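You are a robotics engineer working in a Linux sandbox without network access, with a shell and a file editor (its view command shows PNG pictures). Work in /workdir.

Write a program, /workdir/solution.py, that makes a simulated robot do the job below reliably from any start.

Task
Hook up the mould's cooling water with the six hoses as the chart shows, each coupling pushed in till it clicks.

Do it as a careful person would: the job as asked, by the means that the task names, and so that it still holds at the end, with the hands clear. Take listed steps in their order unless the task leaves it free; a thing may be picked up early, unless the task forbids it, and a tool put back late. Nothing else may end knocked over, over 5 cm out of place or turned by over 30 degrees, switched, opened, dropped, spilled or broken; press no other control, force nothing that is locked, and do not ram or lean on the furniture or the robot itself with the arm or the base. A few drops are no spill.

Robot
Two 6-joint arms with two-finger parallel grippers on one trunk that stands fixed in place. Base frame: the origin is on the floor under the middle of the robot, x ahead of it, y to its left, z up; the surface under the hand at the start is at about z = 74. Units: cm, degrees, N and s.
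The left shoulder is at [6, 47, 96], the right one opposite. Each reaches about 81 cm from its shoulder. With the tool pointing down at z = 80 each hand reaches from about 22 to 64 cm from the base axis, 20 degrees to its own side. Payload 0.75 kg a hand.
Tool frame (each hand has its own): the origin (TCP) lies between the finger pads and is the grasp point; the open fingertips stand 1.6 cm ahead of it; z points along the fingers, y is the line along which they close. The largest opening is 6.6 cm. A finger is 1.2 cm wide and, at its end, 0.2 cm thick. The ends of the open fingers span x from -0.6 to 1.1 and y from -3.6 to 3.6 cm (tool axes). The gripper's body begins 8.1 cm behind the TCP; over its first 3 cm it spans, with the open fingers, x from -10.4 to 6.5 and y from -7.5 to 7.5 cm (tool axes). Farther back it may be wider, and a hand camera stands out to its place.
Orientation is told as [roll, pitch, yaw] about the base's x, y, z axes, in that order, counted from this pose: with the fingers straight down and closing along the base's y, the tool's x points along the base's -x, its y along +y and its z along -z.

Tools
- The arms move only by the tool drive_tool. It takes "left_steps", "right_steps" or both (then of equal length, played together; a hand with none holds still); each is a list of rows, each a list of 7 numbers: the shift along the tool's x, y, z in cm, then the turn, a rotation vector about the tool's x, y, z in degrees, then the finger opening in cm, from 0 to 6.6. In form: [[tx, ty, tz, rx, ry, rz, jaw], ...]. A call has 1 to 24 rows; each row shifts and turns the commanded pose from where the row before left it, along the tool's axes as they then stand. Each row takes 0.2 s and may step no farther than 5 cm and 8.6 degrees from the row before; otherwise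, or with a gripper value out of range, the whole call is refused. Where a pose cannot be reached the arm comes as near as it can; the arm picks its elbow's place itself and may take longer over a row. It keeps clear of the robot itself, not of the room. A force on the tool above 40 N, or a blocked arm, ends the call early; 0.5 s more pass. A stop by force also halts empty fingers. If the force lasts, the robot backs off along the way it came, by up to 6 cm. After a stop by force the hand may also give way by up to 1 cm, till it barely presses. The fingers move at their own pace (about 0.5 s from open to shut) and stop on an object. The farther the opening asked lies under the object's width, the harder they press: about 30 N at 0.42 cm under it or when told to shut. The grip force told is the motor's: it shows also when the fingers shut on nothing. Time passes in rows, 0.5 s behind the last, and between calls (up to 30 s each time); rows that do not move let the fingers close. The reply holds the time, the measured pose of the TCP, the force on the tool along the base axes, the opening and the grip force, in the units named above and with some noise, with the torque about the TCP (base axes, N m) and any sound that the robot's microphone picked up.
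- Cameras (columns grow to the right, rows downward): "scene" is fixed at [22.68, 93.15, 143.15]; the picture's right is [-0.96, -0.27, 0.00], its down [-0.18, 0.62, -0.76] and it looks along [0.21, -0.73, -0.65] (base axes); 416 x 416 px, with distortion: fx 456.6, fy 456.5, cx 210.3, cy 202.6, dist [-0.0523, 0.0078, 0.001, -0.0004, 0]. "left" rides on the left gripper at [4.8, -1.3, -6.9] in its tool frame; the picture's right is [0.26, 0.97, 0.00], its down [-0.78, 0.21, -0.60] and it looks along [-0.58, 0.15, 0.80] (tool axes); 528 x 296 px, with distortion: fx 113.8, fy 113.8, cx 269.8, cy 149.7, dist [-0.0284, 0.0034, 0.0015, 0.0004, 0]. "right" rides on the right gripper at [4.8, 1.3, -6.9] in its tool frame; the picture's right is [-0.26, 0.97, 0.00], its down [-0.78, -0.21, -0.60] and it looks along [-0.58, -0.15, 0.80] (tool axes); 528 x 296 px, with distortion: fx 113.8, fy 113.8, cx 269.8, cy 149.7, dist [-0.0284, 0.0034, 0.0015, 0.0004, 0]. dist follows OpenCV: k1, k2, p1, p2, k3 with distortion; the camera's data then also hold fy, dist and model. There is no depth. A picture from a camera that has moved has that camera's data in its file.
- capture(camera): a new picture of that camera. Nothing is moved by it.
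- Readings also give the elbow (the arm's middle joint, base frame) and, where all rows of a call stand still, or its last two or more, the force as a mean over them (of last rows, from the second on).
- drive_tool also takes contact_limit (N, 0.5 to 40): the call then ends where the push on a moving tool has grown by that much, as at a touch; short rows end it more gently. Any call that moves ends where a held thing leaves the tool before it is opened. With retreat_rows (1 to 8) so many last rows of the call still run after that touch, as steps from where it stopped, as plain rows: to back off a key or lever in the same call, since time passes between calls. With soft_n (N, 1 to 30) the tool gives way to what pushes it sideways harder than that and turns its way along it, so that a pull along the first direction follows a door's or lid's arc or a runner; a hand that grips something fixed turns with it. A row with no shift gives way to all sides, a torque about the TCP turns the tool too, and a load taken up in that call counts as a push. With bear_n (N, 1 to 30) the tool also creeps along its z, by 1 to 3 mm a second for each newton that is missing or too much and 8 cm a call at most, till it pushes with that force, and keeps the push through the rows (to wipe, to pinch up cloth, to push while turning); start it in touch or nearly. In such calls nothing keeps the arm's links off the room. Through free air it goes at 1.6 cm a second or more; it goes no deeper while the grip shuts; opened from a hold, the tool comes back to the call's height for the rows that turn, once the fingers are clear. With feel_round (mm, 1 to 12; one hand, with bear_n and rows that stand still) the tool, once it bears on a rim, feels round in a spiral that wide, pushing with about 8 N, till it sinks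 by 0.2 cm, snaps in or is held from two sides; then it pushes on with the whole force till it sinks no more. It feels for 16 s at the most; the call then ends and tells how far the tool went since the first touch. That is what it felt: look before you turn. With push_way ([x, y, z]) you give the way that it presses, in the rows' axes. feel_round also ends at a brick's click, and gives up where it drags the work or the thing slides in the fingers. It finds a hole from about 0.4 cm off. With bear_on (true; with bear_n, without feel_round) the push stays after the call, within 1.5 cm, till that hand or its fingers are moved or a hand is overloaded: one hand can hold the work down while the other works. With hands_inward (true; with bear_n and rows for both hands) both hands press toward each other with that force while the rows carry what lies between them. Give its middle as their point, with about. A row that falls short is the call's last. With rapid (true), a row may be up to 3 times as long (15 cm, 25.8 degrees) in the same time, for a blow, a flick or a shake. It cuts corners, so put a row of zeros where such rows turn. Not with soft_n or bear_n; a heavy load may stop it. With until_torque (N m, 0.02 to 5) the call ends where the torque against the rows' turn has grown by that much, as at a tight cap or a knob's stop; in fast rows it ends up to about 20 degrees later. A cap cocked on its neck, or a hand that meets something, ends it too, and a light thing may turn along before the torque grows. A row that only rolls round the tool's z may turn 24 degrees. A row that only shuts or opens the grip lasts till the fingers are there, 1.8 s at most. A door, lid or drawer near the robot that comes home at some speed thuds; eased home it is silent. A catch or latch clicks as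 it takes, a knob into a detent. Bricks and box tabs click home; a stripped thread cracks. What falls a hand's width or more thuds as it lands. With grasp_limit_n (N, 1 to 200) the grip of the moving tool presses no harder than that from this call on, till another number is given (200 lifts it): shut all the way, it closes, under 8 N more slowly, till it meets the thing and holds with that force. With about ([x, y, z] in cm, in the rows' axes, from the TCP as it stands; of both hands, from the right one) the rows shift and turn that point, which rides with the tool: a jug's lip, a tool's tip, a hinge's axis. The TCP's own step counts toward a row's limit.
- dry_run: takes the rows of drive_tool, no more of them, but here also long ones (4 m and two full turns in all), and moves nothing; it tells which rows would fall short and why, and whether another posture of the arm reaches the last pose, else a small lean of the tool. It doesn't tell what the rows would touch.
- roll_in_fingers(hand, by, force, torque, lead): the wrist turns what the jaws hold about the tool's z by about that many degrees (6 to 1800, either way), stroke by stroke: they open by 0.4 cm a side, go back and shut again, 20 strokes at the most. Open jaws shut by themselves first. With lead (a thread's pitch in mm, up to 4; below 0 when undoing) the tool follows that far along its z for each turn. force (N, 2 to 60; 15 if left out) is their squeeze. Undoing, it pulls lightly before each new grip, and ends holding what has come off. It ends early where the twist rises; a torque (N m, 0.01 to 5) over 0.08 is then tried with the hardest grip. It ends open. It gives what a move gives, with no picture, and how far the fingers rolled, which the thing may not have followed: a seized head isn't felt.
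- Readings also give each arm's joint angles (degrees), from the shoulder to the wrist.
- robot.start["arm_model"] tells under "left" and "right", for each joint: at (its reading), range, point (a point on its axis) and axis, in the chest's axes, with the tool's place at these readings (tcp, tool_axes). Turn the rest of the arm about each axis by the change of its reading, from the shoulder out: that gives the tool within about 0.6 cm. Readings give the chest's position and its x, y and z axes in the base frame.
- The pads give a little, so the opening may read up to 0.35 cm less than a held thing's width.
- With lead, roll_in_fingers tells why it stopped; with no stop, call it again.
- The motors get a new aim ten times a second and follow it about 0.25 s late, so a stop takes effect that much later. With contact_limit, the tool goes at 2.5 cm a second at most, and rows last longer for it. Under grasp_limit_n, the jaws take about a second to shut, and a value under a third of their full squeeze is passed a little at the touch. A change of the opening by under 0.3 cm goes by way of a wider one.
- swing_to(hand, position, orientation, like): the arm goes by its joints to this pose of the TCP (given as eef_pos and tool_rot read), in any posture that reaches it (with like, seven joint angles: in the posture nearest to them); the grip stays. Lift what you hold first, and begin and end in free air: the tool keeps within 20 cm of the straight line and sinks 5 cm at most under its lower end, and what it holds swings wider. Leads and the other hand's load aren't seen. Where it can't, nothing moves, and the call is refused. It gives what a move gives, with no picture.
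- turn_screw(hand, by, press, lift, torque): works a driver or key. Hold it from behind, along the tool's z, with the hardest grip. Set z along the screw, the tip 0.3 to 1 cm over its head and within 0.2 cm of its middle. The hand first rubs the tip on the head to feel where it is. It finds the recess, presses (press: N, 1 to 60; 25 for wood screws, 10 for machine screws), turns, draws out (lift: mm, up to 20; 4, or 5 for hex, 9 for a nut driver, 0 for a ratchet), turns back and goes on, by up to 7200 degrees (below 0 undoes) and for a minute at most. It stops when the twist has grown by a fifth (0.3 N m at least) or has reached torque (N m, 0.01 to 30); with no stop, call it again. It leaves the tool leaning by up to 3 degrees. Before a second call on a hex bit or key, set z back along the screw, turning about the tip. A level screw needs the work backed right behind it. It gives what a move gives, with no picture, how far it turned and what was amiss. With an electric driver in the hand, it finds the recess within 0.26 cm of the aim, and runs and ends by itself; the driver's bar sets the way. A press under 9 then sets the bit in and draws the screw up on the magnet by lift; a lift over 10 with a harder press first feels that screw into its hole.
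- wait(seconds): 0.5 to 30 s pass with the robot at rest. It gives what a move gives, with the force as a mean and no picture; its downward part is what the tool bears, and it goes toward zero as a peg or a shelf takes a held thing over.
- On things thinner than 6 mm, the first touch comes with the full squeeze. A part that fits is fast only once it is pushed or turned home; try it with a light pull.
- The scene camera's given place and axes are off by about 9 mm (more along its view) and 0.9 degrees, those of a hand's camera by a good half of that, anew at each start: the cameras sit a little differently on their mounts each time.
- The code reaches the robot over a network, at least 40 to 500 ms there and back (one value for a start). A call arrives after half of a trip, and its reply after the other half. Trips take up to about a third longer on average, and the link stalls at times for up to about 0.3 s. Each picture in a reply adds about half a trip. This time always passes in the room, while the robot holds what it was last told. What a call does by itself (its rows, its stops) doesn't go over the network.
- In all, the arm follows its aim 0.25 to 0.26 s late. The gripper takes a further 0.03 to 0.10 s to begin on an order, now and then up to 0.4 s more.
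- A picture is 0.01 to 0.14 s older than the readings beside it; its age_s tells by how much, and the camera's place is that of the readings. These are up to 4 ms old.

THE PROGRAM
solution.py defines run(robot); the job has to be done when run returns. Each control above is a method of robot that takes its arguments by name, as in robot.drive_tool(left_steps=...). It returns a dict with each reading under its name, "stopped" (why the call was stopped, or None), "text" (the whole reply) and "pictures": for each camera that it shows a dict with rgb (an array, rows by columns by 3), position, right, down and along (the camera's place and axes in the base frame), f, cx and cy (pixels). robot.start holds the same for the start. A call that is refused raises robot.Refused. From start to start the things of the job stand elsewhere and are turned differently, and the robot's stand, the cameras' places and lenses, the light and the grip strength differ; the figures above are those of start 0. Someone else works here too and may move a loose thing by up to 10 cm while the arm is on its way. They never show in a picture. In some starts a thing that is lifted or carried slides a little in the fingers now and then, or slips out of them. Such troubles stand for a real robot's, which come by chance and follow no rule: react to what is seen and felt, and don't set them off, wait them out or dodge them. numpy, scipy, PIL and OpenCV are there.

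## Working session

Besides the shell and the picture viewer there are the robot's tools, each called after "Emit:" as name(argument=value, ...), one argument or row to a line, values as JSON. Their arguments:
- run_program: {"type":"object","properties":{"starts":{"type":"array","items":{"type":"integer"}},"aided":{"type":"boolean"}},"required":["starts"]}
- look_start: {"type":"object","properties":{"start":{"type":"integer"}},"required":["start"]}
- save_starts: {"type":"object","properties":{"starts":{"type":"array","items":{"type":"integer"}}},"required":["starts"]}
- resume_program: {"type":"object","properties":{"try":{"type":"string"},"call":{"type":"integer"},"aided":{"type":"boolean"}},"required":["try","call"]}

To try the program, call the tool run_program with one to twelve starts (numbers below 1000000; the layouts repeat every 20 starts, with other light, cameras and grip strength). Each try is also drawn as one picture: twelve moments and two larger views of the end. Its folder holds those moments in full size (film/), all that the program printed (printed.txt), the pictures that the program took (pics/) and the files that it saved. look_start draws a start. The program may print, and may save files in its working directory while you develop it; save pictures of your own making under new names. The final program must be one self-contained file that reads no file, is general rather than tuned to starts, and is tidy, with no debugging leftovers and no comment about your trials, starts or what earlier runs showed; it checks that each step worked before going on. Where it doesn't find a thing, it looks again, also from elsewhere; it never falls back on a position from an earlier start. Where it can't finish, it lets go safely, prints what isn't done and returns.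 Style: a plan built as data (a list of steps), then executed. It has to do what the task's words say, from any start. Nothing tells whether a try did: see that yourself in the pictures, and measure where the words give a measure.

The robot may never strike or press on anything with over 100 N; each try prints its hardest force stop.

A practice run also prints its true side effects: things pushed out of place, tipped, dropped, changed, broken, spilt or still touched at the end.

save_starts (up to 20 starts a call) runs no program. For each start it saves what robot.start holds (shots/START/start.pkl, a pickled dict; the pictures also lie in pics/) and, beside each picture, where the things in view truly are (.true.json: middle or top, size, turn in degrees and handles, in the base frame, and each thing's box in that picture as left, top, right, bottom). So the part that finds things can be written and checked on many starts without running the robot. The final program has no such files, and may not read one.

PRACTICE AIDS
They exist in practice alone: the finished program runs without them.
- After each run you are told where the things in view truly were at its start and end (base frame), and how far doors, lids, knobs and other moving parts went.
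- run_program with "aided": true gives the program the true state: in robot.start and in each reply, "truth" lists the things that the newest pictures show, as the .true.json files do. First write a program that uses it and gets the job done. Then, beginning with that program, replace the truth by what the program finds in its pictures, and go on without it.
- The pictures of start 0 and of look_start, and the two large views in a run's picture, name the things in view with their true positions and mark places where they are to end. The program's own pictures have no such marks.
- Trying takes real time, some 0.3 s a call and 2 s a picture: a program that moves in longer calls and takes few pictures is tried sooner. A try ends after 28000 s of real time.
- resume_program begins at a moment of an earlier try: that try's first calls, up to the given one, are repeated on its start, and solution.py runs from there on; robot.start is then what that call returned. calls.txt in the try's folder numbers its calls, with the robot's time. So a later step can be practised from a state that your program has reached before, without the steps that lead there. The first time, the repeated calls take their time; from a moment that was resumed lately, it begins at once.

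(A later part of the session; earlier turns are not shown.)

```bash
cd /workdir && cat src/f_job.py src/z_dev.py build.py
```

```text
# ---------------------------------------------------------------- the job

# The gripper's body and cameras, as points in the tool's axes.
BODY = np.vstack([grid((-3, 3), (-7.5, -4, 0, 4, 7.5), [-8.1]),
                  grid((-10.4, -7), (-2.5, 2.5), [-8.1]),
                  grid([6.5], (-3, 0, 3), [-8.1]), grid([4.8], (-3, 0, 3), [-6.4])])
GRASP_JAW = 2.5
TRIES = 7
# Poses of the left hand (x, y, z, pitch) from which the hoses and the ports show; mirrored for
# the right one. Each further list is used only if the ports have not all been found.
SURVEYS = [[(35, 38, 100, 4), (31, 12, 100, 4), (40, 6, 93, 36), (45, 12, 89, 50),
            (44, 26, 90, 46)],
           [(40, 34, 92, 40), (48, 20, 90, 48), (36, 16, 91, 45), (48, 2, 90, 48)],
           [(48, 40, 90, 48), (34, 28, 93, 40), (42, 18, 88, 54), (38, 0, 91, 45)]]


def hand_along(axis, pitch, roll=0):
    """The tool's axes over a direction, its fingers leaning ahead by pitch, rolled about it."""
    return frame_along(axis) @ euler('XY', [roll, -pitch]) @ FINGERS_DOWN


def overreach(arm, p, R):
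    return 0.05 * max(arm.stretch(p, R) - 55, 0) ** 2 + 10 * max(arm.stretch(p, R) - 59.3, 0)


def gap_to(coupling, points, back=-3.0):
    """The least distance of the points from a coupling."""
    along = np.clip((points - coupling.centre) @ coupling.axis, back, 1.6)
    return norm(points - coupling.centre - np.outer(along, coupling.axis)).min() - 0.9


class Job:
    def __init__(self, robot):
        self.arms = [Arm(robot, 'left'), Arm(robot, 'right')]
        self.mouths = self.axes = None
        self.loose = []
        self.plugged = set()

    # ---- looking

    def survey(self):
        """Find the ports, the couplings and the errors of the hands and their cameras."""
        views, sights, result = [[], []], [], None
        for poses in SURVEYS:
            for hand, arm in enumerate(self.arms):
                self.take_turn(arm)
                for x, y, z, pitch in poses:
                    arm.move((np.array([x, y * arm.sign, z]), hand_along(heading(0), pitch)))
                    views[hand].append(arm.look())
                arm.mount_error = find_mount_error(views[hand])
                sights += [(hand, arm.correct(view), find_rings(view))
                           for view, pose in zip(views[hand][-len(poses):], poses) if pose[3] > 20]
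            result = adjust_survey(self.arms, sights)
            if result:
                break
        if not result:
            return False
        self.mouths, self.axes = port_poses(result[0])
        for arm, offset, own in zip(self.arms, result[1], views):
            arm.offset = offset
            note('hand', arm.mount_error, np.degrees(offset))  #DEV
            for view in map(arm.correct, own[:2]):
                self.take_stock(view, HOSE_LENGTH, view.p + [17, 0, 0], 26)
        note('blocks', result[0] * [1, 1, 57.3])  #DEV
        return True

    def seated(self, port):
        """A coupling as it sits in a port."""
        return Coupling(PORT_COLOURS[port], self.mouths[port] - (TIP - SEATED) * self.axes[port],
                        self.axes[port])

    def is_port(self, view, coupling):
        """Whether what shows as a coupling is an empty port, or sits in one for good."""
        return any(in_line(view, coupling, self.seated(port), 1.3)
                   and (port in self.plugged or coupling.axis @ self.axes[port] < 0.8)
                   for port in range(len(PORTS)))

    def take_stock(self, view, colours, around, within):
        """The loose couplings in a view; they replace what was known of that place."""
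        seen = [coupling for coupling in find_couplings(view, colours, around, within)
                if not self.is_port(view, coupling)]
        self.loose = seen + [old for old in self.loose if old.colour not in colours or (
            norm(old.centre[:2] - around[:2]) > within / 2
            and all(norm(old.centre - new.centre) > 3 for new in seen))]
        return seen

    def look_over(self, place, colour):
        """Look down on a place with the nearer hand."""
        arm = min(self.arms, key=lambda arm: norm(place[:2] - arm.shoulder[:2])
                  + 0.2 * norm(place[:2] - arm.pose()[0][:2]))
        p = np.array([np.clip(place[0] - 9, 27, 52), place[1], 100])
        R = hand_along(heading(0), 4)
        while arm.stretch(p, R) > 57:
            p[1] += np.sign(arm.shoulder[1] - p[1])
            p[0] -= 0.2
        self.take_turn(arm)
        self.rise(arm, OPEN, (p, R))
        view = arm.look()
        return view, self.take_stock(view, [colour], place, 22)

    def find_end(self, ports, shunned):
        """The next coupling to plug for this pair of ports, and its port; or None."""
        colour = PORT_COLOURS[ports[0]]
        side = 1 if ports[0] < len(PORTS) / 2 else -1
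        places = [self.mouths[list(ports)].mean(0) - [6, 0, 0]]
        known = sorted((c.centre for c in self.loose if c.colour == colour),
                       key=lambda centre: -side * centre[1])
        if known and not self.plugged & set(ports):
            places = [np.mean([c for c in known[:2] if norm(c - known[0]) < 25], axis=0)]
        places += [places[0] + shift for shift in ([-4, 9, 0], [-4, -9, 0], [7, 0, 0])]
        places += [np.array([46.0, y * side, 0]) for y in (48, 28, 8, -12, -32, -50)]
        for count, place in enumerate(places):
            view, seen = self.look_over(place, colour)
            choices = [(cost + 1.5 * sum(norm(c.centre - at) < 1.5 for at in shunned), c, port)
                       for cost, c, port in self.weigh_ends(view, seen, ports, side, count)]
            note('choices', [(round(k, 1), c, port) for k, c, port in choices])  #DEV
            if choices:
                return min(choices, key=lambda choice: choice[0])[1:]
        return None

    def weigh_ends(self, view, seen, ports, side, looks):
        """Yield the couplings that may go into one of the ports next: cost, coupling, port."""
        fixed = [port for port in self.plugged if PORT_COLOURS[port] == PORT_COLOURS[ports[0]]]
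        ends = seen + [self.seated(port) for port in fixed]
        links = np.array([follow_hose(view, end, ends) for end in ends]).reshape(
            len(ends), len(ends), 2)
        doubt = np.minimum(links[..., 0], links[..., 0].T) + np.diag([np.inf] * len(ends))
        note('doubt', ends, doubt, links[..., 1])  #DEV
        mates = pair_up(doubt, tuple(range(len(ends))), 14 + 4 * looks)[1]
        for index, coupling in enumerate(seen):
            mate = mates.get(index)
            if mate is not None and mate >= len(seen):
                if fixed[mate - len(seen)] in ports:
                    yield 0, coupling, sum(ports) - fixed[mate - len(seen)]
            elif self.plugged & set(ports):
                port = sum(ports) - min(self.plugged & set(ports))
                distance = norm(coupling.centre - self.mouths[port])
                if mate is None and looks and distance < 0.8 * HOSE_LENGTH[coupling.colour]:
                    yield distance, coupling, port
            elif mate is not None:
                port = min(ports) if links[index, mate, 1] > 0 else max(ports)
                aside = side * (coupling.centre[1] + ends[mate].centre[1]) / 2
                yield ((port != ports[0]) - 0.3 * aside + 3 * (1 - coupling.found)
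                       + min(self.plan_grasp(coupling, port)[0], 3) / 2), coupling, port
            elif looks > 1:
                yield 30 - 0.3 * side * coupling.centre[1], coupling, ports[0]

    # ---- planning

    def crowding(self, p, R, jaw, others=()):
        """A cost for the hand being too near the blocks, the bench and other couplings."""
        fingers = np.vstack([finger_corners(jaw, sign) for sign in (-1, 1)]).reshape(2, 4, 4, 3)
        fingers = np.linspace(fingers[:, :-1], fingers[:, 1:], 4).reshape(-1, 3)
        points = p + np.vstack([fingers, BODY]) @ R.T
        gaps = [points[len(fingers):, 2].min() - TABLE_Z - 1.5,
                np.maximum(points[:, 0] - 18, points[:, 2] - 85).min()]
        for first, (_, offsets) in zip((0, 4, 8), BLOCKS):
            x, y, z = ((points - self.mouths[first]) @ frame_along(self.axes[first])).T
            aside = np.maximum(y - 2.8, -y - offsets[-1] - 2.8)
            gaps.append(np.max([-x, x - 13, aside, z - 4], axis=0).min())
            if first == 8:
                gaps.append(np.max([1 - x, x - 12, aside + 1, z - 7], axis=0).min())
        gaps += [gap_to(self.seated(port), points, -5) + 0.3 for port in self.plugged]
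        return (12 * max(0.4 - min(gaps), 0)
                + sum(0.5 * max(-gap_to(other, points), 0) for other in others))

    def plan_entry(self, arm, held, port):
        """The tool's axes with which a coupling so held goes best into the port, and the cost."""
        side = unit(np.cross(np.cross(held.axis, [0, 1, 0]), held.axis))
        in_hand = np.c_[held.axis, side, np.cross(held.axis, side)]
        options = []
        for roll in range(-24, 25, 6):
            R = frame_along(self.axes[port]) @ euler('x', roll) @ in_hand.T
            p = self.seated(port).centre - R @ held.centre
            options.append(((roll / 25) ** 2 + overreach(arm, p, R), p, R))
        options = sorted(options, key=lambda option: option[0])[:4]
        return min(((cost + self.crowding(p, R, 2.2), R) for cost, p, R in options),
                   key=lambda option: option[0])

    @staticmethod
    def grasp_place(coupling, R, spot=-0.7):
        """Where the tool takes a coupling, the fingers' tips just short of its underside."""
        tips = np.vstack([finger_corners(GRASP_JAW, sign)[:4] for sign in (-1, 1)])
        up = frame_along(coupling.axis)[:, 2]
        below = -((tips - [0.3, 0, 0]) @ R.T @ up).min()
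        depth = (below - 0.75) / -(R[:, 2] @ up)
        return coupling.centre + spot * coupling.axis - R @ [0.3, 0, depth]

    def grasp_pose(self, coupling, pitch, roll, spot=-0.7):
        R = hand_along(coupling.axis, pitch, roll)
        return self.grasp_place(coupling, R, spot), R

    def plan_grasp(self, coupling, port, arms=None):
        """The best way to take a coupling for a port: cost, arm, pitch and roll."""
        others = [c for c in self.loose if 1.2 < norm(c.centre - coupling.centre) < 8]
        options = []
        for arm, pitch in itertools.product(arms or self.arms, (-20, -5, 5, 10, 15, 20, 25, 30)):
            held = coupling.seen_from(*self.grasp_pose(coupling, pitch, 0))
            entry = min(self.plan_entry(arm, held, port)[0], 5) + ((pitch - 12) / 20) ** 2
            for roll in (-30, -20, -12, -6, 0, 6, 12, 20, 30):
                p, R = self.grasp_pose(coupling, pitch, roll)
                options.append((entry + abs(roll) / 16 + overreach(arm, p, R)
                                + 0.003 * norm(p - arm.pose()[0])
                                + self.crowding(p, R, GRASP_JAW, others), arm, pitch, roll))
        return min(options, key=lambda option: option[0])

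    # ---- moving

    @staticmethod
    def rise(arm, jaw, *poses):
        """Take the empty hand up out of the work, and on through these poses."""
        p, R = arm.pose()
        if p[2] < 86:
            back = p - 3 * R[:, 2]
            arm.move((back, R), (np.r_[back[:2], max(back[2], 88)], R))
        arm.jaw = jaw
        return not poses or arm.move(*poses)

    def park(self, arm):
        p = np.array([28, 47 * arm.sign, 105])
        if norm(arm.pose()[0] - p) > 4:
            self.rise(arm, OPEN, (p, hand_along(heading(0), 0)))

    def take_turn(self, arm):
        for other in self.arms:
            if other is not arm:
                self.park(other)

    def look_closely(self, arm, coupling, within):
        """Find a coupling again in a new picture."""
        view = arm.look()
        seen = [c for c in find_couplings(view, [coupling.colour],
                                          view.on_level(coupling.centre - view.p, LYING_Z), 8)
                if not self.is_port(view, c)]

        def change(new):
            return (norm(np.cross(new.centre - coupling.centre, unit(new.centre - view.p)))
                    + 3 * norm((new.axis - coupling.axis)[:2]))
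        return view, min((c for c in seen if change(c) < within), key=change, default=None)

    def pick(self, coupling, port):
        """Grip a coupling. The result is the arm and the coupling in its tool's axes, or None."""
        cost, arm, pitch, roll = self.plan_grasp(coupling, port)
        note('grasp', cost, arm.side, pitch, roll)  #DEV
        self.take_turn(arm)
        level = Coupling(coupling.colour, coupling.centre, unit(coupling.axis * [1, 1, 0.3]))
        p, R = self.grasp_pose(level, pitch, roll)
        p = p + [0, 0, 7] - 2 * level.axis
        while self.crowding(p - UP, R, 5) > 0:
            p = p + UP
        while arm.stretch(p, R) > 58.5:
            p = p + unit((arm.shoulder - p) * [1, 1, 0])
        self.rise(arm, 4.5, (np.r_[p[:2], max(p[2] + 1, 89)], R), (p, R))
        first, coupling = self.look_closely(arm, coupling, 3.5)
        note('hover', coupling, true=coupling)  #DEV
        if coupling is None:
            return None
        spot = clear_spot(first, coupling)
        cost, _, pitch, roll = self.plan_grasp(coupling, port, [arm])
        note('grasp', cost, pitch, roll, 'spot', spot)  #DEV
        p, R = self.grasp_pose(coupling, pitch, roll, spot)
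        away = unit(UP - R[:, 2])
        arm.jaw = GRASP_JAW
        arm.move((p + 4.5 * away, R), (p + 2.6 * away, R))
        _, coupling = self.look_closely(arm, coupling, 1.5)
        note('near', coupling, true=coupling)  #DEV
        if coupling is None:
            return None
        if abs(coupling.axis[2]) < 0.1:
            coupling.axis = unit(coupling.axis * [1, 1, 0])
        p, R = self.grasp_pose(coupling, pitch, roll, spot)
        arm.move((p + 1.7 * away, R))
        if abs((arm.pose()[0] - p - 1.7 * away) @ R[:, 1]) > 0.2:
            arm.move((p + 1.4 * away, R))
        arm.move((p, R), learn=False)
        note('down', (arm.pose()[0] - p) @ frame_along(coupling.axis), arm.force)  #DEV
        if not arm.grip(0):
            arm.grip(0)
        note('width', arm.width, arm.force, LOG[-1][5][arm.side + '_grip_force'] if LOG[-1][0] == 'move' else '')  #DEV
        if not 0.5 < arm.width < 2.0:
            arm.grip(GRASP_JAW)
            return None
        return arm, coupling.seen_from(*arm.pose())

    def carry(self, arm, held, height, goal_p, goal_R):
        """Lift a coupling, nose up so that its hose does not lever it in the fingers, and bring
        it down to a pose."""
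        p, R = arm.pose()
        back = p + 3 * unit(UP - R[:, 2]) - 1.5 * unit((R @ held.axis) * [1, 1, 0])
        nose_up = euler('y', -min(1.5 * (height - PORT_Z), 28))
        high = [(np.r_[place[:2], max(height, back[2] + 3)], axes @ nose_up)
                for place, axes in ((back, R), (goal_p, goal_R))]
        return arm.move((back, R), *high, (goal_p + 2.5 * UP, goal_R), (goal_p, goal_R))

    @staticmethod
    def let_go(arm):
        arm.grip(arm.jaw)
        arm.grip(GRASP_JAW)

    def lay_down(self, arm, held):
        """Lower a coupling to the bench where it is, and let go."""
        p, R = arm.pose()
        drop = min((p + R @ (held.centre + s * held.axis))[2] for s in (-1, 1)) - LYING_Z
        arm.move((p - min(drop - 0.7, p[2] - TABLE_Z - 2.6) * UP, R), learn=False)
        arm.grip(GRASP_JAW)

    def entry_place(self, held, R, mouth, port, depth):
        """Where the tool is when the held coupling's tip is so deep in the port."""
        return mouth + depth * self.axes[port] - R @ (held.centre + TIP * held.axis)

    def sight(self, arm, held, port):
        """Measure the held coupling and the port's mouth in one picture."""
        view, mouth = arm.look(), self.mouths[port]
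        p, R = arm.pose()
        held = find_held(view, p, R, held.colour)
        body = Coupling(held.colour, p + R @ held.centre, R @ held.axis)
        note('held', held.centre, np.degrees(np.arcsin(held.axis[1:])), held.found, body, true=body)  #DEV
        axes = frame_along(body.axis)
        view.hide(body.centre + coupling_outline('red', (view.p - body.centre) @ axes)[0] @ axes.T)
        fits = [fit_port([view], held.colour, mouth + frame_along(self.axes[port]) @ shift,
                         self.axes[port], (2, 1, 1, 0.1, 0.5, 0.5))
                for shift in grid([0], (0, -0.5, 0.5), (0, -0.5, 0.5))]
        place, found = max(fits, key=lambda fit: fit[1])
        # Its size, the block's face and its height each tell how far along its ray the port is.
        ray = place - view.p
        places = [place, view.on_level(ray, PORT_Z),
                  view.p + ray * ((mouth - view.p) @ self.axes[port]) / (ray @ self.axes[port])]
        note('port', np.array(places)[:, 2] - PORT_Z, found, np.mean(places, 0))  #DEV
        return held, np.mean(places, axis=0) if found > 0.45 else None

    def tip_place(self, arm, held, mouth, port):
        """Where the held coupling's tip is: its depth in the port, to the left and up."""
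        p, R = arm.pose()
        return (p + R @ (held.centre + TIP * held.axis) - mouth) @ frame_along(self.axes[port])

    def lead_in(self, arm, held, R, mouth, port):
        """Lead the tip along the port's axis into its mouth."""
        for depth in (-1.6, -1.1, -0.8, -0.55, -0.35):
            arm.move((self.entry_place(held, R, mouth, port, depth), R))
            note('lead', self.tip_place(arm, held, mouth, port), arm.force, tip=arm)  #DEV
            if depth > -1 and norm(self.tip_place(arm, held, mouth, port)[1:]) < 0.07:
                break
        for depth in (-0.2, 0.5):
            arm.move((self.entry_place(held, R, mouth, port, depth), R), learn=False)
            note('enter', self.tip_place(arm, held, mouth, port), arm.force, tip=arm)  #DEV

    def push_home(self, arm, held, R, mouth, port):
        """Push harder and harder, till the coupling clicks or the fingers slide along it."""
        def depth():
            return self.tip_place(arm, held, mouth, port)[0]

        def push(force):
            done = arm.press(self.entry_place(held, R, mouth, port, depth() + 0.1), R,
                             force * self.axes[port])
            note('push', force, self.tip_place(arm, held, mouth, port), arm.force, arm.clicked, tip=arm)  #DEV
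            return done

        slid = 1.85 if arm.width > 1.4 else 2.8
        for force, least in ((7, 0.3), (14, 0.5), (19, 0.6), (23, 0), (26, 0), (28, 0), (29, 0)):
            done = push(force)
            if arm.clicked:
                push(0.7 * force)
                return True
            if not done or not least < depth() < slid:
                break
        return False

    def push_shoulder(self, arm, held, R, mouth, port):
        """Grip a coupling that hangs in its port behind the sleeve, and push against that."""
        axis = self.axes[port]
        arm.grip(0)
        arm.grip(GRASP_JAW)
        arm.move((self.entry_place(held, R, mouth, port, -2), R))
        hanging = Coupling(held.colour, mouth - (TIP - DETENT) * axis, axis)
        seen = fit_coupling([arm.look()], hanging, (0.3, 0.2, 0.1, 0.1, 2, 2))
        note('hanging', hanging, seen, true=seen)  #DEV
        if seen.found < 0.45:
            return False
        arm.move((self.grasp_place(seen, R, FERRULE + 0.1), R), learn=False)
        arm.grip(0)
        note('regrip', arm.force, (arm.pose()[0] - self.grasp_place(seen, R, FERRULE + 0.1)), tip=arm)  #DEV
        return arm.width > 0.7 and self.push_home(arm, seen.seen_from(*arm.pose()), R, mouth, port)

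    def insert(self, arm, held, port):
        """Plug the coupling that is held in front of the port. If it fails, lay it down."""
        for nudge in (0, 0.2, -0.2):
            for staged in (False, True):
                if arm.width < 0.5:
                    return self.let_go(arm)
                held, mouth = self.sight(arm, held, port)
                cost, best_R = self.plan_entry(arm, held, port)
                note('entry', cost)  #DEV
                if held.found < 0.5 or cost > 5 or (mouth is None and staged):
                    return self.lay_down(arm, held)
                if not staged:
                    R, mouth = best_R, self.mouths[port] if mouth is None else mouth
                    p = self.entry_place(held, R, mouth, port, -2.8) + arm.peep(R)
                    arm.move((p - self.axes[port], R), (p, R))
            mouth = mouth + nudge * (UP - 1.8 * self.axes[port])
            self.lead_in(arm, held, R, mouth, port)
            clicked = self.push_home(arm, held, R, mouth, port)
            if clicked or self.tip_place(arm, held, mouth, port)[0] > 1.3:
                clicked = clicked or self.push_shoulder(arm, held, R, mouth, port)
                self.let_go(arm)
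                note('released', arm.force, tip=arm)  #DEV
                return clicked
            arm.move((self.entry_place(held, R, mouth, port, -1), R),
                     (self.entry_place(held, R, mouth, port, -4.5) + arm.peep(R), R), learn=False)
        return self.lay_down(arm, held)

    def plug(self, coupling, port, first_end):
        picked = self.pick(coupling, port)
        if not picked:
            return False
        arm, held = picked
        height = LYING_Z + (0.6 * HOSE_LENGTH[held.colour] + 1 if first_end else 12.5)
        cost, R = self.plan_entry(arm, held, port)
        p = self.entry_place(held, R, self.mouths[port], port, -4.5) + arm.peep(R)
        if cost > 5 or arm.width < 1.45:
            p = p - [4, 0, 0]
            while arm.stretch(p, R) > 57:
                p = p + unit((arm.shoulder - p) * [0.3, 1, 0])
            self.carry(arm, held, height, p, R)
            self.lay_down(arm, held)
            return False
        if not self.carry(arm, held, height, p, R):
            if arm.width > 0.5:
                self.carry(arm, held, 88, p, R)
        return self.insert(arm, held, port)

    def connect(self, *names):
        """Plug one hose into these two ports, by choice the first-named first."""
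        ports = tuple(PORTS.index(name) for name in names)
        shunned = []
        while not self.plugged >= set(ports) and len(shunned) < TRIES:
            choice = self.find_end(ports, shunned)
            if not choice:
                return False
            coupling, port = choice
            note('=== plug', port, coupling, job=self)  #DEV
            if self.plug(coupling, port, not self.plugged & set(ports)):
                self.plugged.add(port)
                self.loose = [other for other in self.loose if other is not coupling]
            else:
                note('FAILED', port)  #DEV
                shunned.append(coupling.centre)
        return self.plugged >= set(ports)

    def clear_hands(self):
        for arm in sorted(self.arms, key=lambda arm: arm.pose()[0][2]):
            if arm.jaw < GRASP_JAW:
                arm.grip(GRASP_JAW)
            self.park(arm)
        return True


def pair_up(doubt, ends, limit):
    """The pairing of the ends with the least doubt in all: that doubt, and each end's mate."""
    if not ends:
        return 0, {}
    total, mates = pair_up(doubt, ends[1:], limit)
    best = total + limit / 2, mates
    for other in ends[1:]:
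        if doubt[ends[0], other] < limit:
            total, mates = pair_up(doubt, tuple(end for end in ends[1:] if end != other), limit)
            if total + doubt[ends[0], other] < best[0]:
                best = total + doubt[ends[0], other], {**mates, ends[0]: other, other: ends[0]}
    return best


def make_plan(job):
    """The blue hoses go first, beginning with the one that has to move away from the other."""
    blue = [('connect', 'SUPPLY 1', 'IN 1'), ('connect', 'SUPPLY 2', 'IN 2')]
    middle = job.mouths[5:7, 1].mean()
    if sum(c.centre[1] - middle for c in job.loose if c.colour == 'blue') > 0:
        blue.reverse()
    return blue + [('connect', 'OUT 1', 'RETURN 1'),
                   ('connect', 'cavity inner LOOP', 'cavity outer LOOP'),
                   ('connect', 'OUT 2', 'RETURN 2'),
                   ('connect', 'core inner LOOP', 'core outer LOOP')]


def run(robot):
    job = Job(robot)
    try:
        if resumed(job) or job.survey():  #DEV if job.survey():
            for action, *details in make_plan(job)[:STEPS]:  #DEV for action, *details in make_plan(job):
                getattr(job, action)(*details)
    finally:
        job.clear_hands()
        save_log(job)  #DEV
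    missing = [name for port, name in enumerate(PORTS) if port not in job.plugged]
    print('Not connected: ' + ', '.join(missing) if missing else 'All six hoses are connected.')


import os, pickle, sys, time
np.set_printoptions(precision=2, suppress=True, linewidth=250)
LOG, LAST, STEPS = [], {'t': 0, 'calls': 0, 'T0': time.time()}, 99
Coupling.__repr__ = lambda c: '%s(%.2f %.2f %.2f y%.0f r%.0f f%.2f)' % (c.colour[2], *c.centre, np.degrees(np.arctan2(c.axis[1], c.axis[0])), np.degrees(np.arcsin(c.axis[2])), c.found)
def _near(p):
    T = [t for t in LAST.get('truth') or [] if t['name'] == 'hose coupling']
    if not T: return None
    t = min(T, key=lambda t: norm(np.array(t['centre']) - p))
    return Coupling('true', np.array(t['centre']), heading(np.radians(t['yaw'] + 90), np.radians(t.get('tilt', 90) - 90)))
def note(*a, true=None, tip=None, job=None):
    s = ' '.join(f'{x:.2f}' if isinstance(x, float) else str(x).replace('\n', '') for x in a).replace('np.float64', '')
    if true is not None and _near(true.centre): s += f' TRUE {_near(true.centre)}'
    if tip is not None and _near(tip.pose()[0]):
        c = _near(tip.pose()[0]); s += f' w{tip.width} TIP {c.centre + 3 * c.axis} ' + ' '.join(str(c).split()[3:5])
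    LOG.append(('note', s))
    if job: LOG.append(('state', LAST['t'], _state(job))); save_log(job)
    if 'quiet' in LAST: print(s)
    else:
        with open('notes.txt', 'a') as f: print(f"{LAST['t']:.0f} c{LAST['calls']} p{sum(l[0] == 'pic' for l in LOG) - 1} {s}", file=f)
def _state(job):
    return dict(mouths=job.mouths, axes=job.axes, plugged=set(job.plugged), loose=[(c.colour, c.centre, c.axis, c.found) for c in job.loose],
                arms=[{k: copy.deepcopy(v) for k, v in vars(a).items() if k != 'robot'} for a in job.arms], calls=LAST['calls'])
def log_move(arm, before, aims, reply):
    LAST.update(t=reply['t'], truth=reply.get('truth'), calls=LAST['calls'] + 1)
    LOG.append(('move', arm.side, np.array(aims), before, arm.q, reply, sys._getframe(2).f_code.co_name))
    ex = [l for l in reply['text'].split('\n') if l and not l.startswith(('t:', 'left', 'right', 'chest', 'stops so', 'heard: snap'))]
    if ex or reply['stopped']: note('EXTRA', reply['stopped'], ex)
def log_picture(arm, picture):
    LAST['calls'] += 1
    LOG.append(('pic', arm.side, picture, (arm.read_p, arm.read_R, arm.q, arm.width), (arm.offset, arm.mount_error), LAST.get('truth'), sys._getframe(2).f_code.co_name))
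def save_log(job):
    with open('log.pkl', 'wb') as f: pickle.dump((LOG, _state(job), time.time() - LAST['T0']), f)
def resumed(job):
    t = job.arms[0].robot.start['t']
    if t < 1: return False
    L = pickle.load(open('/workdir/runs/' + open('/workdir/resume.txt').read().strip() + '/log.pkl', 'rb'))[0]
    st = min((l for l in L if l[0] == 'state'), key=lambda l: abs(l[1] - t))[2]
    job.mouths, job.axes, job.plugged, job.loose = st['mouths'], st['axes'], st['plugged'], [Coupling(*c) for c in st['loose']]
    for a, d in zip(job.arms, st['arms']): vars(a).update(d)
    LAST['calls'] = st['calls']
    return True
import glob,sys,re
final='final' in sys.argv
out=''
for f in sorted(glob.glob('/workdir/src/[a-y]_*.py')): out+=open(f).read()
if final:
    lines=[]
    for l in out.split('\n'):
        if '#DEV' in l:
            rest=l.split('#DEV')[1].strip()
            if rest: lines.append(re.match(' *',l).group()+rest)
        else: lines.append(l)
    out='\n'.join(lines)
else:
    out+=open('/workdir/src/z_dev.py').read()+'\n'.join(a for a in sys.argv[1:])+'\n'
compile(out,'solution.py','exec');open('/workdir/solution.py','w').write(out);print(len(out.split('\n')),'lines')
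```

```bash
cd /workdir && cat src/b_view.py src/c_ports.py src/d_coupling.py
```

```text
# ---------------------------------------------------------------- pictures

# Weights of red, green and blue that tell a colour from grey.
TINT = {'brass': (0, 1.8, -1.8), 'red': (1.3, -1.8, 0.5), 'blue': (-1.2, 0, 1.2),
        'black': (-0.45, -0.45, -0.45)}

# Sections of a finger in the tool's axes: z, its span in x, and in y counted from its pad.
FINGER = [(1.6, (-0.05, 0.8), (0.03, 0.3)), (-1.0, (-0.95, 1.35), (0.27, 1.4)),
          (-3.5, (-1.7, 1.9), (0.55, 2.8)), (-5.5, (-2.0, 2.2), (0.9, 3.6))]
# The finger's edges that a hand camera sees: two points on each and the way outward.
FINGER_EDGES = np.array([[(-0.15, 0.04, 1.2), (-1.33, 0.37, -2.0), (0, -1, 0)],
                         [(0.89, 0.53, 1.2), (1.3, 1.36, -0.8), (1, 1, 0)]])


class View:
    """A hand camera's picture, balanced on the table's colour, with the camera's pose."""

    def __init__(self, picture, hand_p, hand_R, joints, width):
        self.joints, self.width = joints, width
        axes = np.array([picture['right'], picture['down'], picture['along']]).T
        self.mount_p = (np.array(picture['position']) - hand_p) @ hand_R
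        self.mount_R = hand_R.T @ Rotation.from_matrix(axes).as_matrix()
        self.place(hand_p, hand_R)
        self.focal = np.array([picture['f'], picture.get('fy', picture['f'])])
        self.middle = np.array([picture['cx'], picture['cy']])
        self.lens = np.array(picture.get('dist', np.zeros(5)))
        rgb = picture['rgb'].astype(np.float32)
        near = rgb[:len(rgb) * 2 // 5:2, ::2].reshape(-1, 3)
        white = np.median(near[near[:, 1] >= np.median(near[:, 1])], axis=0)
        self.rgb = rgb / np.maximum(white, 1)
        self.free = np.ones(rgb.shape[:2], np.float32)
        value = self.rgb.max(2)
        self.share = {name: np.clip(self.rgb @ np.float32(TINT[name]) * gain / (value + 0.1) - 0.25,
                                    0, 1) for name, gain in dict(brass=3, red=1.6, blue=1.6).items()}
        self.share['black'] = np.clip((0.68 - value) / 0.28, 0, 1) * np.clip(
            1 - self.share['red'] - self.share['blue'] - self.share['brass'], 0, 1)

    def place(self, tool_p, tool_R):
        """Put the camera where it is when the tool has this pose."""
        self.p, self.R = tool_p + tool_R @ self.mount_p, tool_R @ self.mount_R

    def _bend(self, flat):
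        k1, k2, p1, p2, k3 = self.lens
        x, y = flat[..., 0], flat[..., 1]
        r = np.minimum(x * x + y * y, 12)
        gain = 1 + r * (k1 + r * (k2 + r * k3))
        return np.stack([x * gain + 2 * p1 * x * y + p2 * (r + 2 * x * x),
                         y * gain + p1 * (r + 2 * y * y) + 2 * p2 * x * y], -1)

    def pixel(self, points):
        local = (points - self.p) @ self.R
        flat = np.clip(local[..., :2] / np.maximum(local[..., 2:], 0.01), -9, 9)
        return self._bend(flat) * self.focal + self.middle

    def ray(self, pixels):
        bent = flat = (pixels - self.middle) / self.focal
        for _ in range(6):
            flat = flat + bent - self._bend(flat)
        return unit(np.concatenate([flat, np.ones_like(flat[..., :1])], -1) @ self.R.T)

    def on_level(self, rays, z):
        """Where rays from the camera meet the height z."""
        return self.p + rays * ((z - self.p[2]) / np.minimum(rays[..., 2], -0.01))[..., None]

    def sample(self, image, points):
        where = self.pixel(points).astype(np.float32).reshape(len(points), -1, 2)
        values = cv2.remap(image, where, None, cv2.INTER_LINEAR)
        return values.reshape(points.shape[:-1] + image.shape[2:])

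    def hide(self, points):
        """Mark what lies behind the hull of these points as not seen."""
        hull = cv2.convexHull(np.round(self.pixel(points)).astype(np.int32))
        cv2.fillConvexPoly(self.free, hull, 0)


def finger_corners(width, sign):
    return np.array([(x, sign * (width / 2 + y), z) for z, xs, ys in FINGER
                     for x in xs for y in ys])


def edge_offsets(view, points, normals, tints, reach):
    """For outline points: how many pixels away their edge is, its clearness, and cm per pixel."""
    size = 0.01 / (norm(view.pixel(points + 0.01 * normals) - view.pixel(points)) + 1e-6)
    steps = np.arange(-2 * reach - 2, 2 * reach + 2.1, 0.25)
    line = points[:, None] + normals[:, None] * (size[:, None] * steps)[..., None]
    profile = np.einsum('ijk,ik->ij', view.sample(view.rgb, line), tints)
    free = view.sample(view.free, line)
    fall = np.maximum(profile[:, :-8] - profile[:, 8:], 0) * free[:, :-8] * free[:, 8:]
    steps = steps[4:-4]
    offset = steps[(fall * np.exp(-0.25 * (steps / reach) ** 2)).argmax(1)]
    for _ in range(3):
        near = fall * np.exp(-((steps - offset[:, None]) / 2) ** 4)
        offset = (near ** 2 @ steps) / ((near ** 2).sum(1) + 1e-9)
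    return offset, np.clip((near.max(1) - 0.06) / 0.2, 0, 1), size


def fit_outline(views, outline, p, R, spread, reaches=(3, 2.5, 2, 1.5, 1, 1, 1)):
    """Shift and turn a body till its outline lies on the edges in the views.

    outline(eye) gives points, outward normals and tints in the body's axes. spread is how far
    the pose may be off, along these axes and in degrees about them. The result is the pose and
    the share of the outline that was found.
    """
    spread = np.r_[spread[:3], np.radians(spread[3:])]
    total, found = np.zeros(6), 0.0
    for reach in reaches:
        rows = []
        for view in views:
            points, normals, tints = outline((view.p - p) @ R)
            if len(points):
                offset, clear, size = edge_offsets(view, p + points @ R.T, normals @ R.T, tints,
                                                   reach)
                slope = np.c_[normals, np.cross(points, normals)] / size[:, None]
                rows.append(np.c_[slope, offset, clear])
        if not rows:
            return p, R, 0.0
        rows = np.vstack(rows)
        slope, offset, clear = rows[:, :6], rows[:, 6], rows[:, 7]
        step = np.zeros(6)
        for scale in (1.0, 0.6, 0.5):
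            weight = clear / (1 + ((offset - slope @ step) / (scale * reach)) ** 2) / 0.7 ** 2
            step = np.linalg.solve(slope.T * weight @ slope + np.diag(spread ** -2),
                                   slope.T @ (weight * offset) - total / spread ** 2)
        p, R, total = p + R @ step[:3], R @ turn(step[3:]), total + step
        found = np.mean((clear > 0.2) & (abs(offset - slope @ step) < 0.8))
    return p, R, found


def find_mount_error(views):
    """How far the fingers show from where the camera's given place has them."""
    view = copy.copy(views[0])
    view.rgb = np.max([other.rgb for other in views], axis=0)
    view.free = np.ones_like(view.free)
    view.place(np.zeros(3), np.eye(3))

    def outline(eye):
        points, normals = [], []
        for sign, (start, end, outward) in itertools.product((-1, 1), FINGER_EDGES):
            line = (np.linspace(start, end, 12) + [0, view.width / 2, 0]) * [1, sign, 1]
            across = unit(np.cross(line[-1] - line[0], line - eye))
            points.append(line)
            normals.append(across * np.sign(across @ (outward * [1, sign, 1]))[:, None])
        return np.vstack(points), np.vstack(normals), np.tile(TINT['black'], (48, 1))

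    points, normals, _ = outline(view.p)
    shifts = grid(*[np.arange(-1.6, 1.7, 0.2)] * 3)[:, None]
    dark = np.clip((0.7 - view.rgb.max(2)) / 0.25, 0, 1)
    contrast = sum(weight * view.sample(dark, shifts + points + gap * normals).mean(1)
                   for gap, weight in ((-0.15, 3), (0.15, -1), (0.5, -1), (0.9, -1)))
    return fit_outline([view], outline, shifts[contrast.argmax(), 0], np.eye(3),
                       (1, 1, 1, 0.3, 0.3, 0.4), (4, 3, 2, 1.5, 1))[0]


# ---------------------------------------------------------------- ports

RING_LOOK = {'red': (1.1, 0.23, 0.2), 'blue': (0.17, 0.45, 1.03), 'black': (0.17, 0.17, 0.17)}
OPPONENT = np.float32([[0.33, 0.33, 0.33], [0.9, -0.9, 0], [0.45, 0.45, -0.9]])


def port_template(colour, radius):
    half = int(radius * 1.3 + 1)
    distance = np.hypot(*np.mgrid[-half:half + 1, -half:half + 1])
    image = np.ones(distance.shape + (3,))
    looks = [(0.13, 0.13, 0.13), (1.15, 0.9, 0.42), RING_LOOK[colour]]
    for ring, look in zip(PORT_RADII[::-1], looks[::-1]):
        cover = ndtr((ring / PORT_RADII[2] * radius - distance) / 1.1)[..., None]
        image += cover * (look - image)
    return image.astype(np.float32) @ OPPONENT.T


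def port_outline(colour, eye):
    angle = np.linspace(0, 2 * np.pi, 24, endpoint=False)
    outward = np.tile(np.c_[0 * angle, np.cos(angle), np.sin(angle)], (3, 1))
    points = outward * np.repeat(PORT_RADII, len(angle))[:, None]
    hole, brass, ring = (np.array(TINT[name]) for name in ('black', 'brass', colour))
    tints = np.repeat([hole - brass, brass - ring, ring], len(angle), axis=0)
    return points, unit(np.cross(np.cross([1, 0, 0], outward), points - eye)), tints


def fit_port(views, colour, place, axis, spread=(1.5, 1, 1, 0.1, 1, 2), reaches=(2, 1.5, 1, 1)):
    place, _, found = fit_outline(views, lambda eye: port_outline(colour, eye), place,
                                  frame_along(axis), spread, reaches)
    return place, found


def find_rings(view):
    """The open ports in a view, from left to right: their colours and rough places."""
    scale, hits = 130, []
    across, down = np.meshgrid(np.arange(-240, 241) / scale, np.arange(0, 190) / scale)
    for ahead in heading(np.array([-0.28, 0, 0.28])):
        rays = ahead + across[..., None] * np.cross(ahead, UP) - down[..., None] * UP
        image = view.sample(view.rgb, view.p + rays) @ OPPONENT.T
        for radius, colour in itertools.product(4.2 * 1.17 ** np.arange(9), RING_LOOK):
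            template = port_template(colour, radius)
            size = len(template)
            match = cv2.matchTemplate(image, template, cv2.TM_CCOEFF_NORMED)
            peaks = (match > 0.7) & (match == cv2.dilate(match, np.ones((5, 5))))
            hits += [(match[y, x], colour, ahead,
                      rays[y + size // 2, x + size // 2] * scale * PORT_RADII[2] / radius)
                     for y, x in zip(*np.nonzero(peaks))
                     if image[y:y + size, x:x + size, 2].std() > 0.03]
    rings = []
    for _, colour, ahead, way in sorted(hits, key=lambda hit: -hit[0]):
        if all(norm(np.cross(place - view.p, unit(way))) > 1 for _, place in rings):
            place, found = fit_port([view], colour, view.p + way, ahead, (2, 2, 2, 0.1, 5, 15),
                                    (1, 1, 1, 1))
            if found > 0.6:
                rings.append((colour, place))
    return sorted(rings, key=lambda ring: -unit((ring[1] - view.p)[:2])[1])


def match_block(view, rings, block):
    """The four rings that make up a block and its pose (x, y, yaw), or None."""
    colours, offsets = BLOCKS[block]
    best, least = None, 25
    for chosen in itertools.combinations(rings, 4):
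        if any((seen == 'red') != (due == 'red') for (seen, _), due in zip(chosen, colours)):
            continue
        rows, sides = [], []
        for (_, place), offset in zip(chosen, offsets):
            along = np.outer(unit(place - view.p), unit(place - view.p))
            weight = ((np.eye(3) - along) / 0.004 + along / 0.05) / norm(place - view.p)
            rows.append(np.c_[weight, weight * offset])
            sides.append(weight @ place)
        line, misfit = np.linalg.lstsq(np.vstack(rows), np.hstack(sides), rcond=None)[:2]
        cost = misfit[0] + ((norm(line[3:]) - 1) / 0.05) ** 2 + (line[5] / 0.1) ** 2
        if cost < least:
            best, least = (chosen, (line[0], line[1], np.arctan2(line[3], -line[4]))), cost
    return best


def port_poses(blocks):
    """The mouths of the twelve ports and their axes, which point into the blocks."""
    axes = np.repeat(heading(blocks[:, 2]), 4, axis=0)
    first = np.repeat(np.c_[blocks[:, :2], [PORT_Z] * 3], 4, axis=0)
    offsets = np.hstack([offsets for _, offsets in BLOCKS])
    return first + offsets[:, None] * np.cross(axes, UP), axes


def pair_rings(view, blocks, within, rings):
    """The pixel of each port that one of the rings (colour, pixel) clearly is."""
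    mouths, axes = port_poses(blocks)
    pairs = {}
    for colour, pixel in rings:
        ray = view.ray(pixel)
        off = norm(np.cross(mouths - view.p, ray))
        port = int(off.argmin())
        if (off[port] < within and ray @ axes[port] > 0.5
                and (colour == 'red') == (PORT_COLOURS[port] == 'red')):
            pairs[port] = pixel
    return pairs if len(pairs) > 2 else {}


def adjust_survey(arms, sights):
    """Fit the blocks' poses and the errors of the arms to the sights: (hand, view, rings).

    The result is the poses and, for each arm, how far its joints are from their readings; or
    None while a block has not been seen whole.
    """
    guesses, pairs = [[], [], []], []
    for _, view, rings in sights:
        pairs.append({})
        for block in range(3):
            match = match_block(view, rings, block)
            if match:
                guesses[block].append(match[1])
                pairs[-1].update({4 * block + i: view.pixel(ring[1])
                                  for i, ring in enumerate(match[0])})
    if not all(guesses):
        return None
    spread = np.r_[np.tile(np.radians([0.7, 0.7, 0.7, 2, 2, 2]), 2),
                   np.tile([0.2, 0.2, 0.2, 0.006, 0.006, 0.006], 2),
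                   np.tile([0.1, 0.1, 0.1, 0.003, 0.003, 0.003], len(sights))]

    def placed(x, index):
        """A view with the errors of its arm's joints, of its camera, and its own."""
        hand, view = sights[index][0], copy.copy(sights[index][1])
        errors = x[9:].reshape(-1, 6)
        p, R = arms[hand].pose(view.joints + errors[hand])
        error = errors[2 + hand] + errors[4 + index]
        view.place(p + R @ (error[:3] - arms[hand].mount_error), R @ turn(error[3:]))
        return view

    def misfit(x):
        mouths = port_poses(x[:9].reshape(3, 3))[0]
        off = np.vstack([placed(x, index).pixel(mouths[list(pair)]) - list(pair.values())
                         for index, pair in enumerate(pairs) if pair])
        return np.r_[x[9:] / spread, off.ravel() / 0.25]

    x = np.r_[np.ravel([np.median(guess, axis=0) for guess in guesses]), 0 * spread]
    for within in (1.2, 0.4, None):
        x = least_squares(misfit, x, x_scale='jac', loss='soft_l1', f_scale=4, max_nfev=20).x
        if within:
            pairs = [pair_rings(placed(x, index), x[:9].reshape(3, 3), within,
                                [(colour, view.pixel(place)) for colour, place in rings])
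                     for index, (_, view, rings) in enumerate(sights)]
            if len(set().union(*pairs)) < len(PORTS):
                return None
    note('survey', [sorted(pair) for pair in pairs], misfit(x).std())  #DEV
    return x[:9].reshape(3, 3), x[9:21].reshape(2, 6)


# ---------------------------------------------------------------- couplings and hoses

@dataclass(eq=False)
class Coupling:
    colour: str
    centre: np.ndarray
    axis: np.ndarray
    found: float = 1.0

    def seen_from(self, p, R):
        """The same coupling in the axes of a tool with this pose."""
        return Coupling(self.colour, (self.centre - p) @ R, self.axis @ R, self.found)


# Spots on and beside a coupling (along it, aside, toward the eye) and how much each counts.
BRASS_SPOTS = np.array([(1.2, 0, 0.9, 0.1), (1.2, 0.5, 0.7, 0.08), (1.2, -0.5, 0.7, 0.08),
                        (2.5, 0, 0.35, 0.1), (2.7, 1.1, 0, -0.05), (2.7, -1.1, 0, -0.05),
                        (4.2, 0, 0, -0.05), (0.1, 0, 0.85, -0.1)])
COLOUR_SPOTS = np.array(
    [(s, y, z, 0.055) for s in (-1.4, -0.5, 0.3) for y, z in ((-0.5, 0.7), (0, 0.85), (0.5, 0.7))]
    + [(-3.6, 0, 0.45, 0.08), (-4.3, 0, 0.45, 0.065), (-2.3, 0, 0.58, -0.13),
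       (-2.6, 0, 0.58, -0.13)]
    + [(s, y * sign, 0, -0.035) for s, y in ((-0.3, 1.3), (-1.3, 1.3), (-3, 1), (-4, 0.95))
       for sign in (-1, 1)])


def likeness(view, colour, centres, axes):
    """How much the picture looks like a coupling at each of these poses, up to 1."""
    side = unit(np.cross(view.p - centres, axes))
    frames = np.stack([axes, side, np.cross(axes, side)], 1)
    score = 0
    for name, spots in (('brass', BRASS_SPOTS), (colour, COLOUR_SPOTS)):
        image = view.share[name] * view.free
        score = score + view.sample(image, centres[:, None] + spots[:, :3] @ frames) @ spots[:, 3]
    return score


def part_hit(eye, points):
    """The part of a coupling that the ray from the eye through each point meets first, or -1."""
    start, end, radius = np.array([part[:3] for part in PARTS]).T
    start[0] -= 3
    ray = points - eye + 1e-9
    a, b = (ray[:, 1:] ** 2).sum(1)[:, None], (ray[:, 1:] @ eye[1:])[:, None]
    root = np.sqrt(np.maximum(b * b - a * (eye[1:] @ eye[1:] - radius ** 2), 0))
    ends = np.stack([(start - eye[0]) / ray[:, :1], (end - eye[0]) / ray[:, :1]])
    enter = np.maximum((-b - root) / a, ends.min(0))
    hit = enter < np.minimum((-b + root) / a, ends.max(0))
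    return np.where(hit.any(1), np.where(hit, enter, np.inf).argmin(1), -1)


def coupling_outline(colour, eye):
    """The borders of a coupling's coloured and brass parts as they show from the eye."""
    toward = np.arctan2(eye[2], eye[1])
    rows = []
    for start, end, radius, _ in PARTS:
        rim = np.arccos(min(radius / norm(eye[1:]), 1))
        rows += [(s, radius, toward + a, 1) for s in np.arange(start + 0.15, end - 0.1, 0.25)
                 for a in (-rim, rim)]
        rows += [(s, radius, toward + a, 0) for s in (start, end)
                 for a in np.linspace(0, 2 * np.pi, int(radius * 40), endpoint=False)]
    s, radius, angle, straight = np.array(rows).T
    points = np.c_[s, radius * np.cos(angle), radius * np.sin(angle)]
    tangents = np.c_[straight, (straight - 1) * np.sin(angle), (1 - straight) * np.cos(angle)]
    normals = unit(np.cross(tangents, points - eye))
    tints = np.array([TINT.get(colour if part[3] == 'colour' else part[3], (0, 0, 0))
                      for part in PARTS] + [(0, 0, 0)])
    change = [tints[part_hit(eye, points - gap * normals)]
              - tints[part_hit(eye, points + gap * normals)] for gap in (0.004, 0.15)]
    keep = change[0].any(1) & (change[0] == change[1]).all(1)
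    return points[keep], normals[keep], change[0][keep]


def fit_coupling(views, coupling, spread=(1, 1, 1, 0.1, 15, 15), R=None):
    R = frame_along(coupling.axis) if R is None else R
    p, R, found = fit_outline(views, lambda eye: coupling_outline(coupling.colour, eye),
                              coupling.centre, R, spread)
    return Coupling(coupling.colour, p, R[:, 0], found)


def find_couplings(view, colours, around, within):
    """The couplings of these colours near a place, found from their brass collars."""
    rows, columns = np.nonzero(view.share['brass'] * view.free > 0.3)
    seeds = view.on_level(view.ray(np.c_[columns, rows]), LYING_Z + 0.8)
    seeds = np.unique(np.round(seeds[norm(seeds[:, :2] - around[:2]) < within] / 0.4), axis=0) * 0.4
    if not len(seeds):
        return []
    rays = unit(seeds[::len(seeds) // 450 + 1] - view.p)

    def poses(rays, height, yaw, rise):
        axes = heading(yaw, rise)
        facing = unit(np.cross(axes, np.cross(axes, rays)))
        return view.on_level(rays, LYING_Z + 0.8 + height) - 1.2 * axes - 0.9 * facing, axes

    coarse = grid(range(len(rays)), (0, 4.5), np.radians(np.arange(0, 360, 12)))
    seed = coarse[:, 0].astype(int)
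    centres, axes = poses(rays[seed], coarse[:, 1], coarse[:, 2], 0)
    fine = grid((0, 1.5, 3.3, 5.5, 8), np.radians(np.arange(-18, 19, 6)),
                np.radians((-35, -15, 0, 15, 35, 55)))
    guesses = []
    for colour in colours:
        score = likeness(view, colour, centres, axes)
        while score.max() > 0.38:
            best = score.argmax()
            ray = rays[seed[best]]
            score[norm(rays[seed] - ray) * norm(centres[best] - view.p) < 1.2] = 0
            tries = poses(ray, fine[:, 0], coarse[best, 2] + fine[:, 1], fine[:, 2])
            fit = likeness(view, colour, *tries) - 0.008 * fine[:, 0] - 0.08 * abs(fine[:, 2])
            guesses.append((fit.max(), colour, tries[0][fit.argmax()], tries[1][fit.argmax()]))
    couplings = []
    for score, colour, centre, axis in sorted(guesses, key=lambda guess: -guess[0]):
        new = fit_coupling([view], Coupling(colour, centre, axis))
        score = max(score, likeness(view, colour, new.centre[None], new.axis[None])[0])
        new.like = score  #DEV
        if new.found + score > 0.95 and not any(in_line(view, new, old) for old in couplings):
            couplings.append(new)
    return couplings


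def in_line(view, one, other, within=1.1):
    """Whether the collars of two couplings show at the same place in the view."""
    first, second = (c.centre + 1.2 * c.axis - view.p for c in (one, other))
    return norm(np.cross(first, unit(second))) < within


def follow_hose(view, start, ends):
    """Follow the hose from a coupling. For each of the ends: how badly the picture agrees with
    a hose that leads there, and by how much that hose turns to the left on its way."""
    def tail(coupling):
        near, far = view.on_level(coupling.centre - np.outer([3.6, 4.6], coupling.axis) - view.p,
                                  LYING_Z)
        return near, np.arctan2(*(far - near)[1::-1])

    image = np.where(view.free > 0, np.minimum(1.3 * view.share[start.colour], 1), 0.7)
    image = image.astype(np.float32)
    stride, length = 0.8, HOSE_LENGTH[start.colour] - 1.2
    bends = np.array([-0.45, -0.3, -0.2, -0.11, -0.04, 0, 0.04, 0.11, 0.2, 0.3, 0.45])
    place, first_yaw = tail(start)
    places, yaws, costs = place[None], np.array([first_yaw]), np.zeros(1)
    goals = [tail(end) for end in ends]
    best = [(np.inf, 0.0)] * len(ends)
    for gone in np.arange(stride, 1.3 * length, stride):
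        yaws = (yaws[:, None] + bends).ravel()
        places = np.repeat(places, len(bends), axis=0) + stride * heading(yaws)
        costs = (costs[:, None] + 4 * bends ** 2).ravel() + 1 - view.sample(image, places)
        for i, (goal, yaw) in enumerate(goals):
            total = (costs + 3 * norm(places - goal) ** 2 + 8 * (1 + np.cos(yaws - yaw))
                     + ((gone / length - 1) / 0.12) ** 2)
            best[i] = min(best[i], (total.min(), yaws[total.argmin()] - first_yaw))
        order = costs.argsort()
        cells = np.round(np.c_[places[:, :2] / 0.25, yaws / 0.08]) @ [1e6, 1e3, 1]
        keep = order[np.sort(np.unique(cells[order], return_index=True)[1])[:700]]
        places, yaws, costs = places[keep], yaws[keep], costs[keep]
    return best


def find_held(view, tool_p, tool_R, colour):
    """The coupling between the fingers, in the tool's axes."""
    tries = grid(np.arange(-3.3, 1.7, 0.15), np.arange(0.3, 1.9, 0.15),
                 np.radians(np.arange(-40, 55, 5)))
    axes = np.c_[-np.cos(tries[:, 2]), 0 * tries[:, 2], np.sin(tries[:, 2])]
    centres = np.outer(tries[:, 1], UP) + [0.3, 0, 0] - tries[:, :1] * axes
    centres, axes = tool_p + centres @ tool_R.T, axes @ tool_R.T
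    view = copy.copy(view)
    view.free = np.ones_like(view.free)
    score = likeness(view, colour, centres, axes)
    fits = []
    for _ in range(4):
        best = score.argmax()
        R = np.c_[axes[best], tool_R[:, 1], np.cross(axes[best], tool_R[:, 1])]
        fits.append(fit_coupling([view], Coupling(colour, centres[best], axes[best]),
                                 (0.6, 0.1, 0.6, 0.1, 15, 2), R))
        score[(abs(tries - tries[best]) < (0.35, 0.35, 0.2)).all(1)] = -1
    return max(fits, key=lambda fit: fit.found).seen_from(tool_p, tool_R)


def clear_spot(view, coupling):
    """Where along a coupling the fingers can take it without a hose in their way."""
    spots = np.array([-0.7, -1.2, 0.1, FERRULE])
    beside = grid(spots, (-1, 1), (-0.5, 0, 0.5), (1.35, 1.7), (0.3, 0.8))
    local = np.c_[beside[:, 0] + beside[:, 2], beside[:, 1] * beside[:, 3], beside[:, 4]]
    things = np.max([view.share[colour] for colour in HOSE_LENGTH], axis=0) * view.free
    seen = view.sample(things, coupling.centre + local @ frame_along(coupling.axis).T)
    seen = (seen > 0.6).reshape(len(spots), 2, -1).mean(2)
    return spots[(2 * seen.min(1) + 0.4 * seen.sum(1) + [0, 0.15, 0.2, 0.6]).argmin()]
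```

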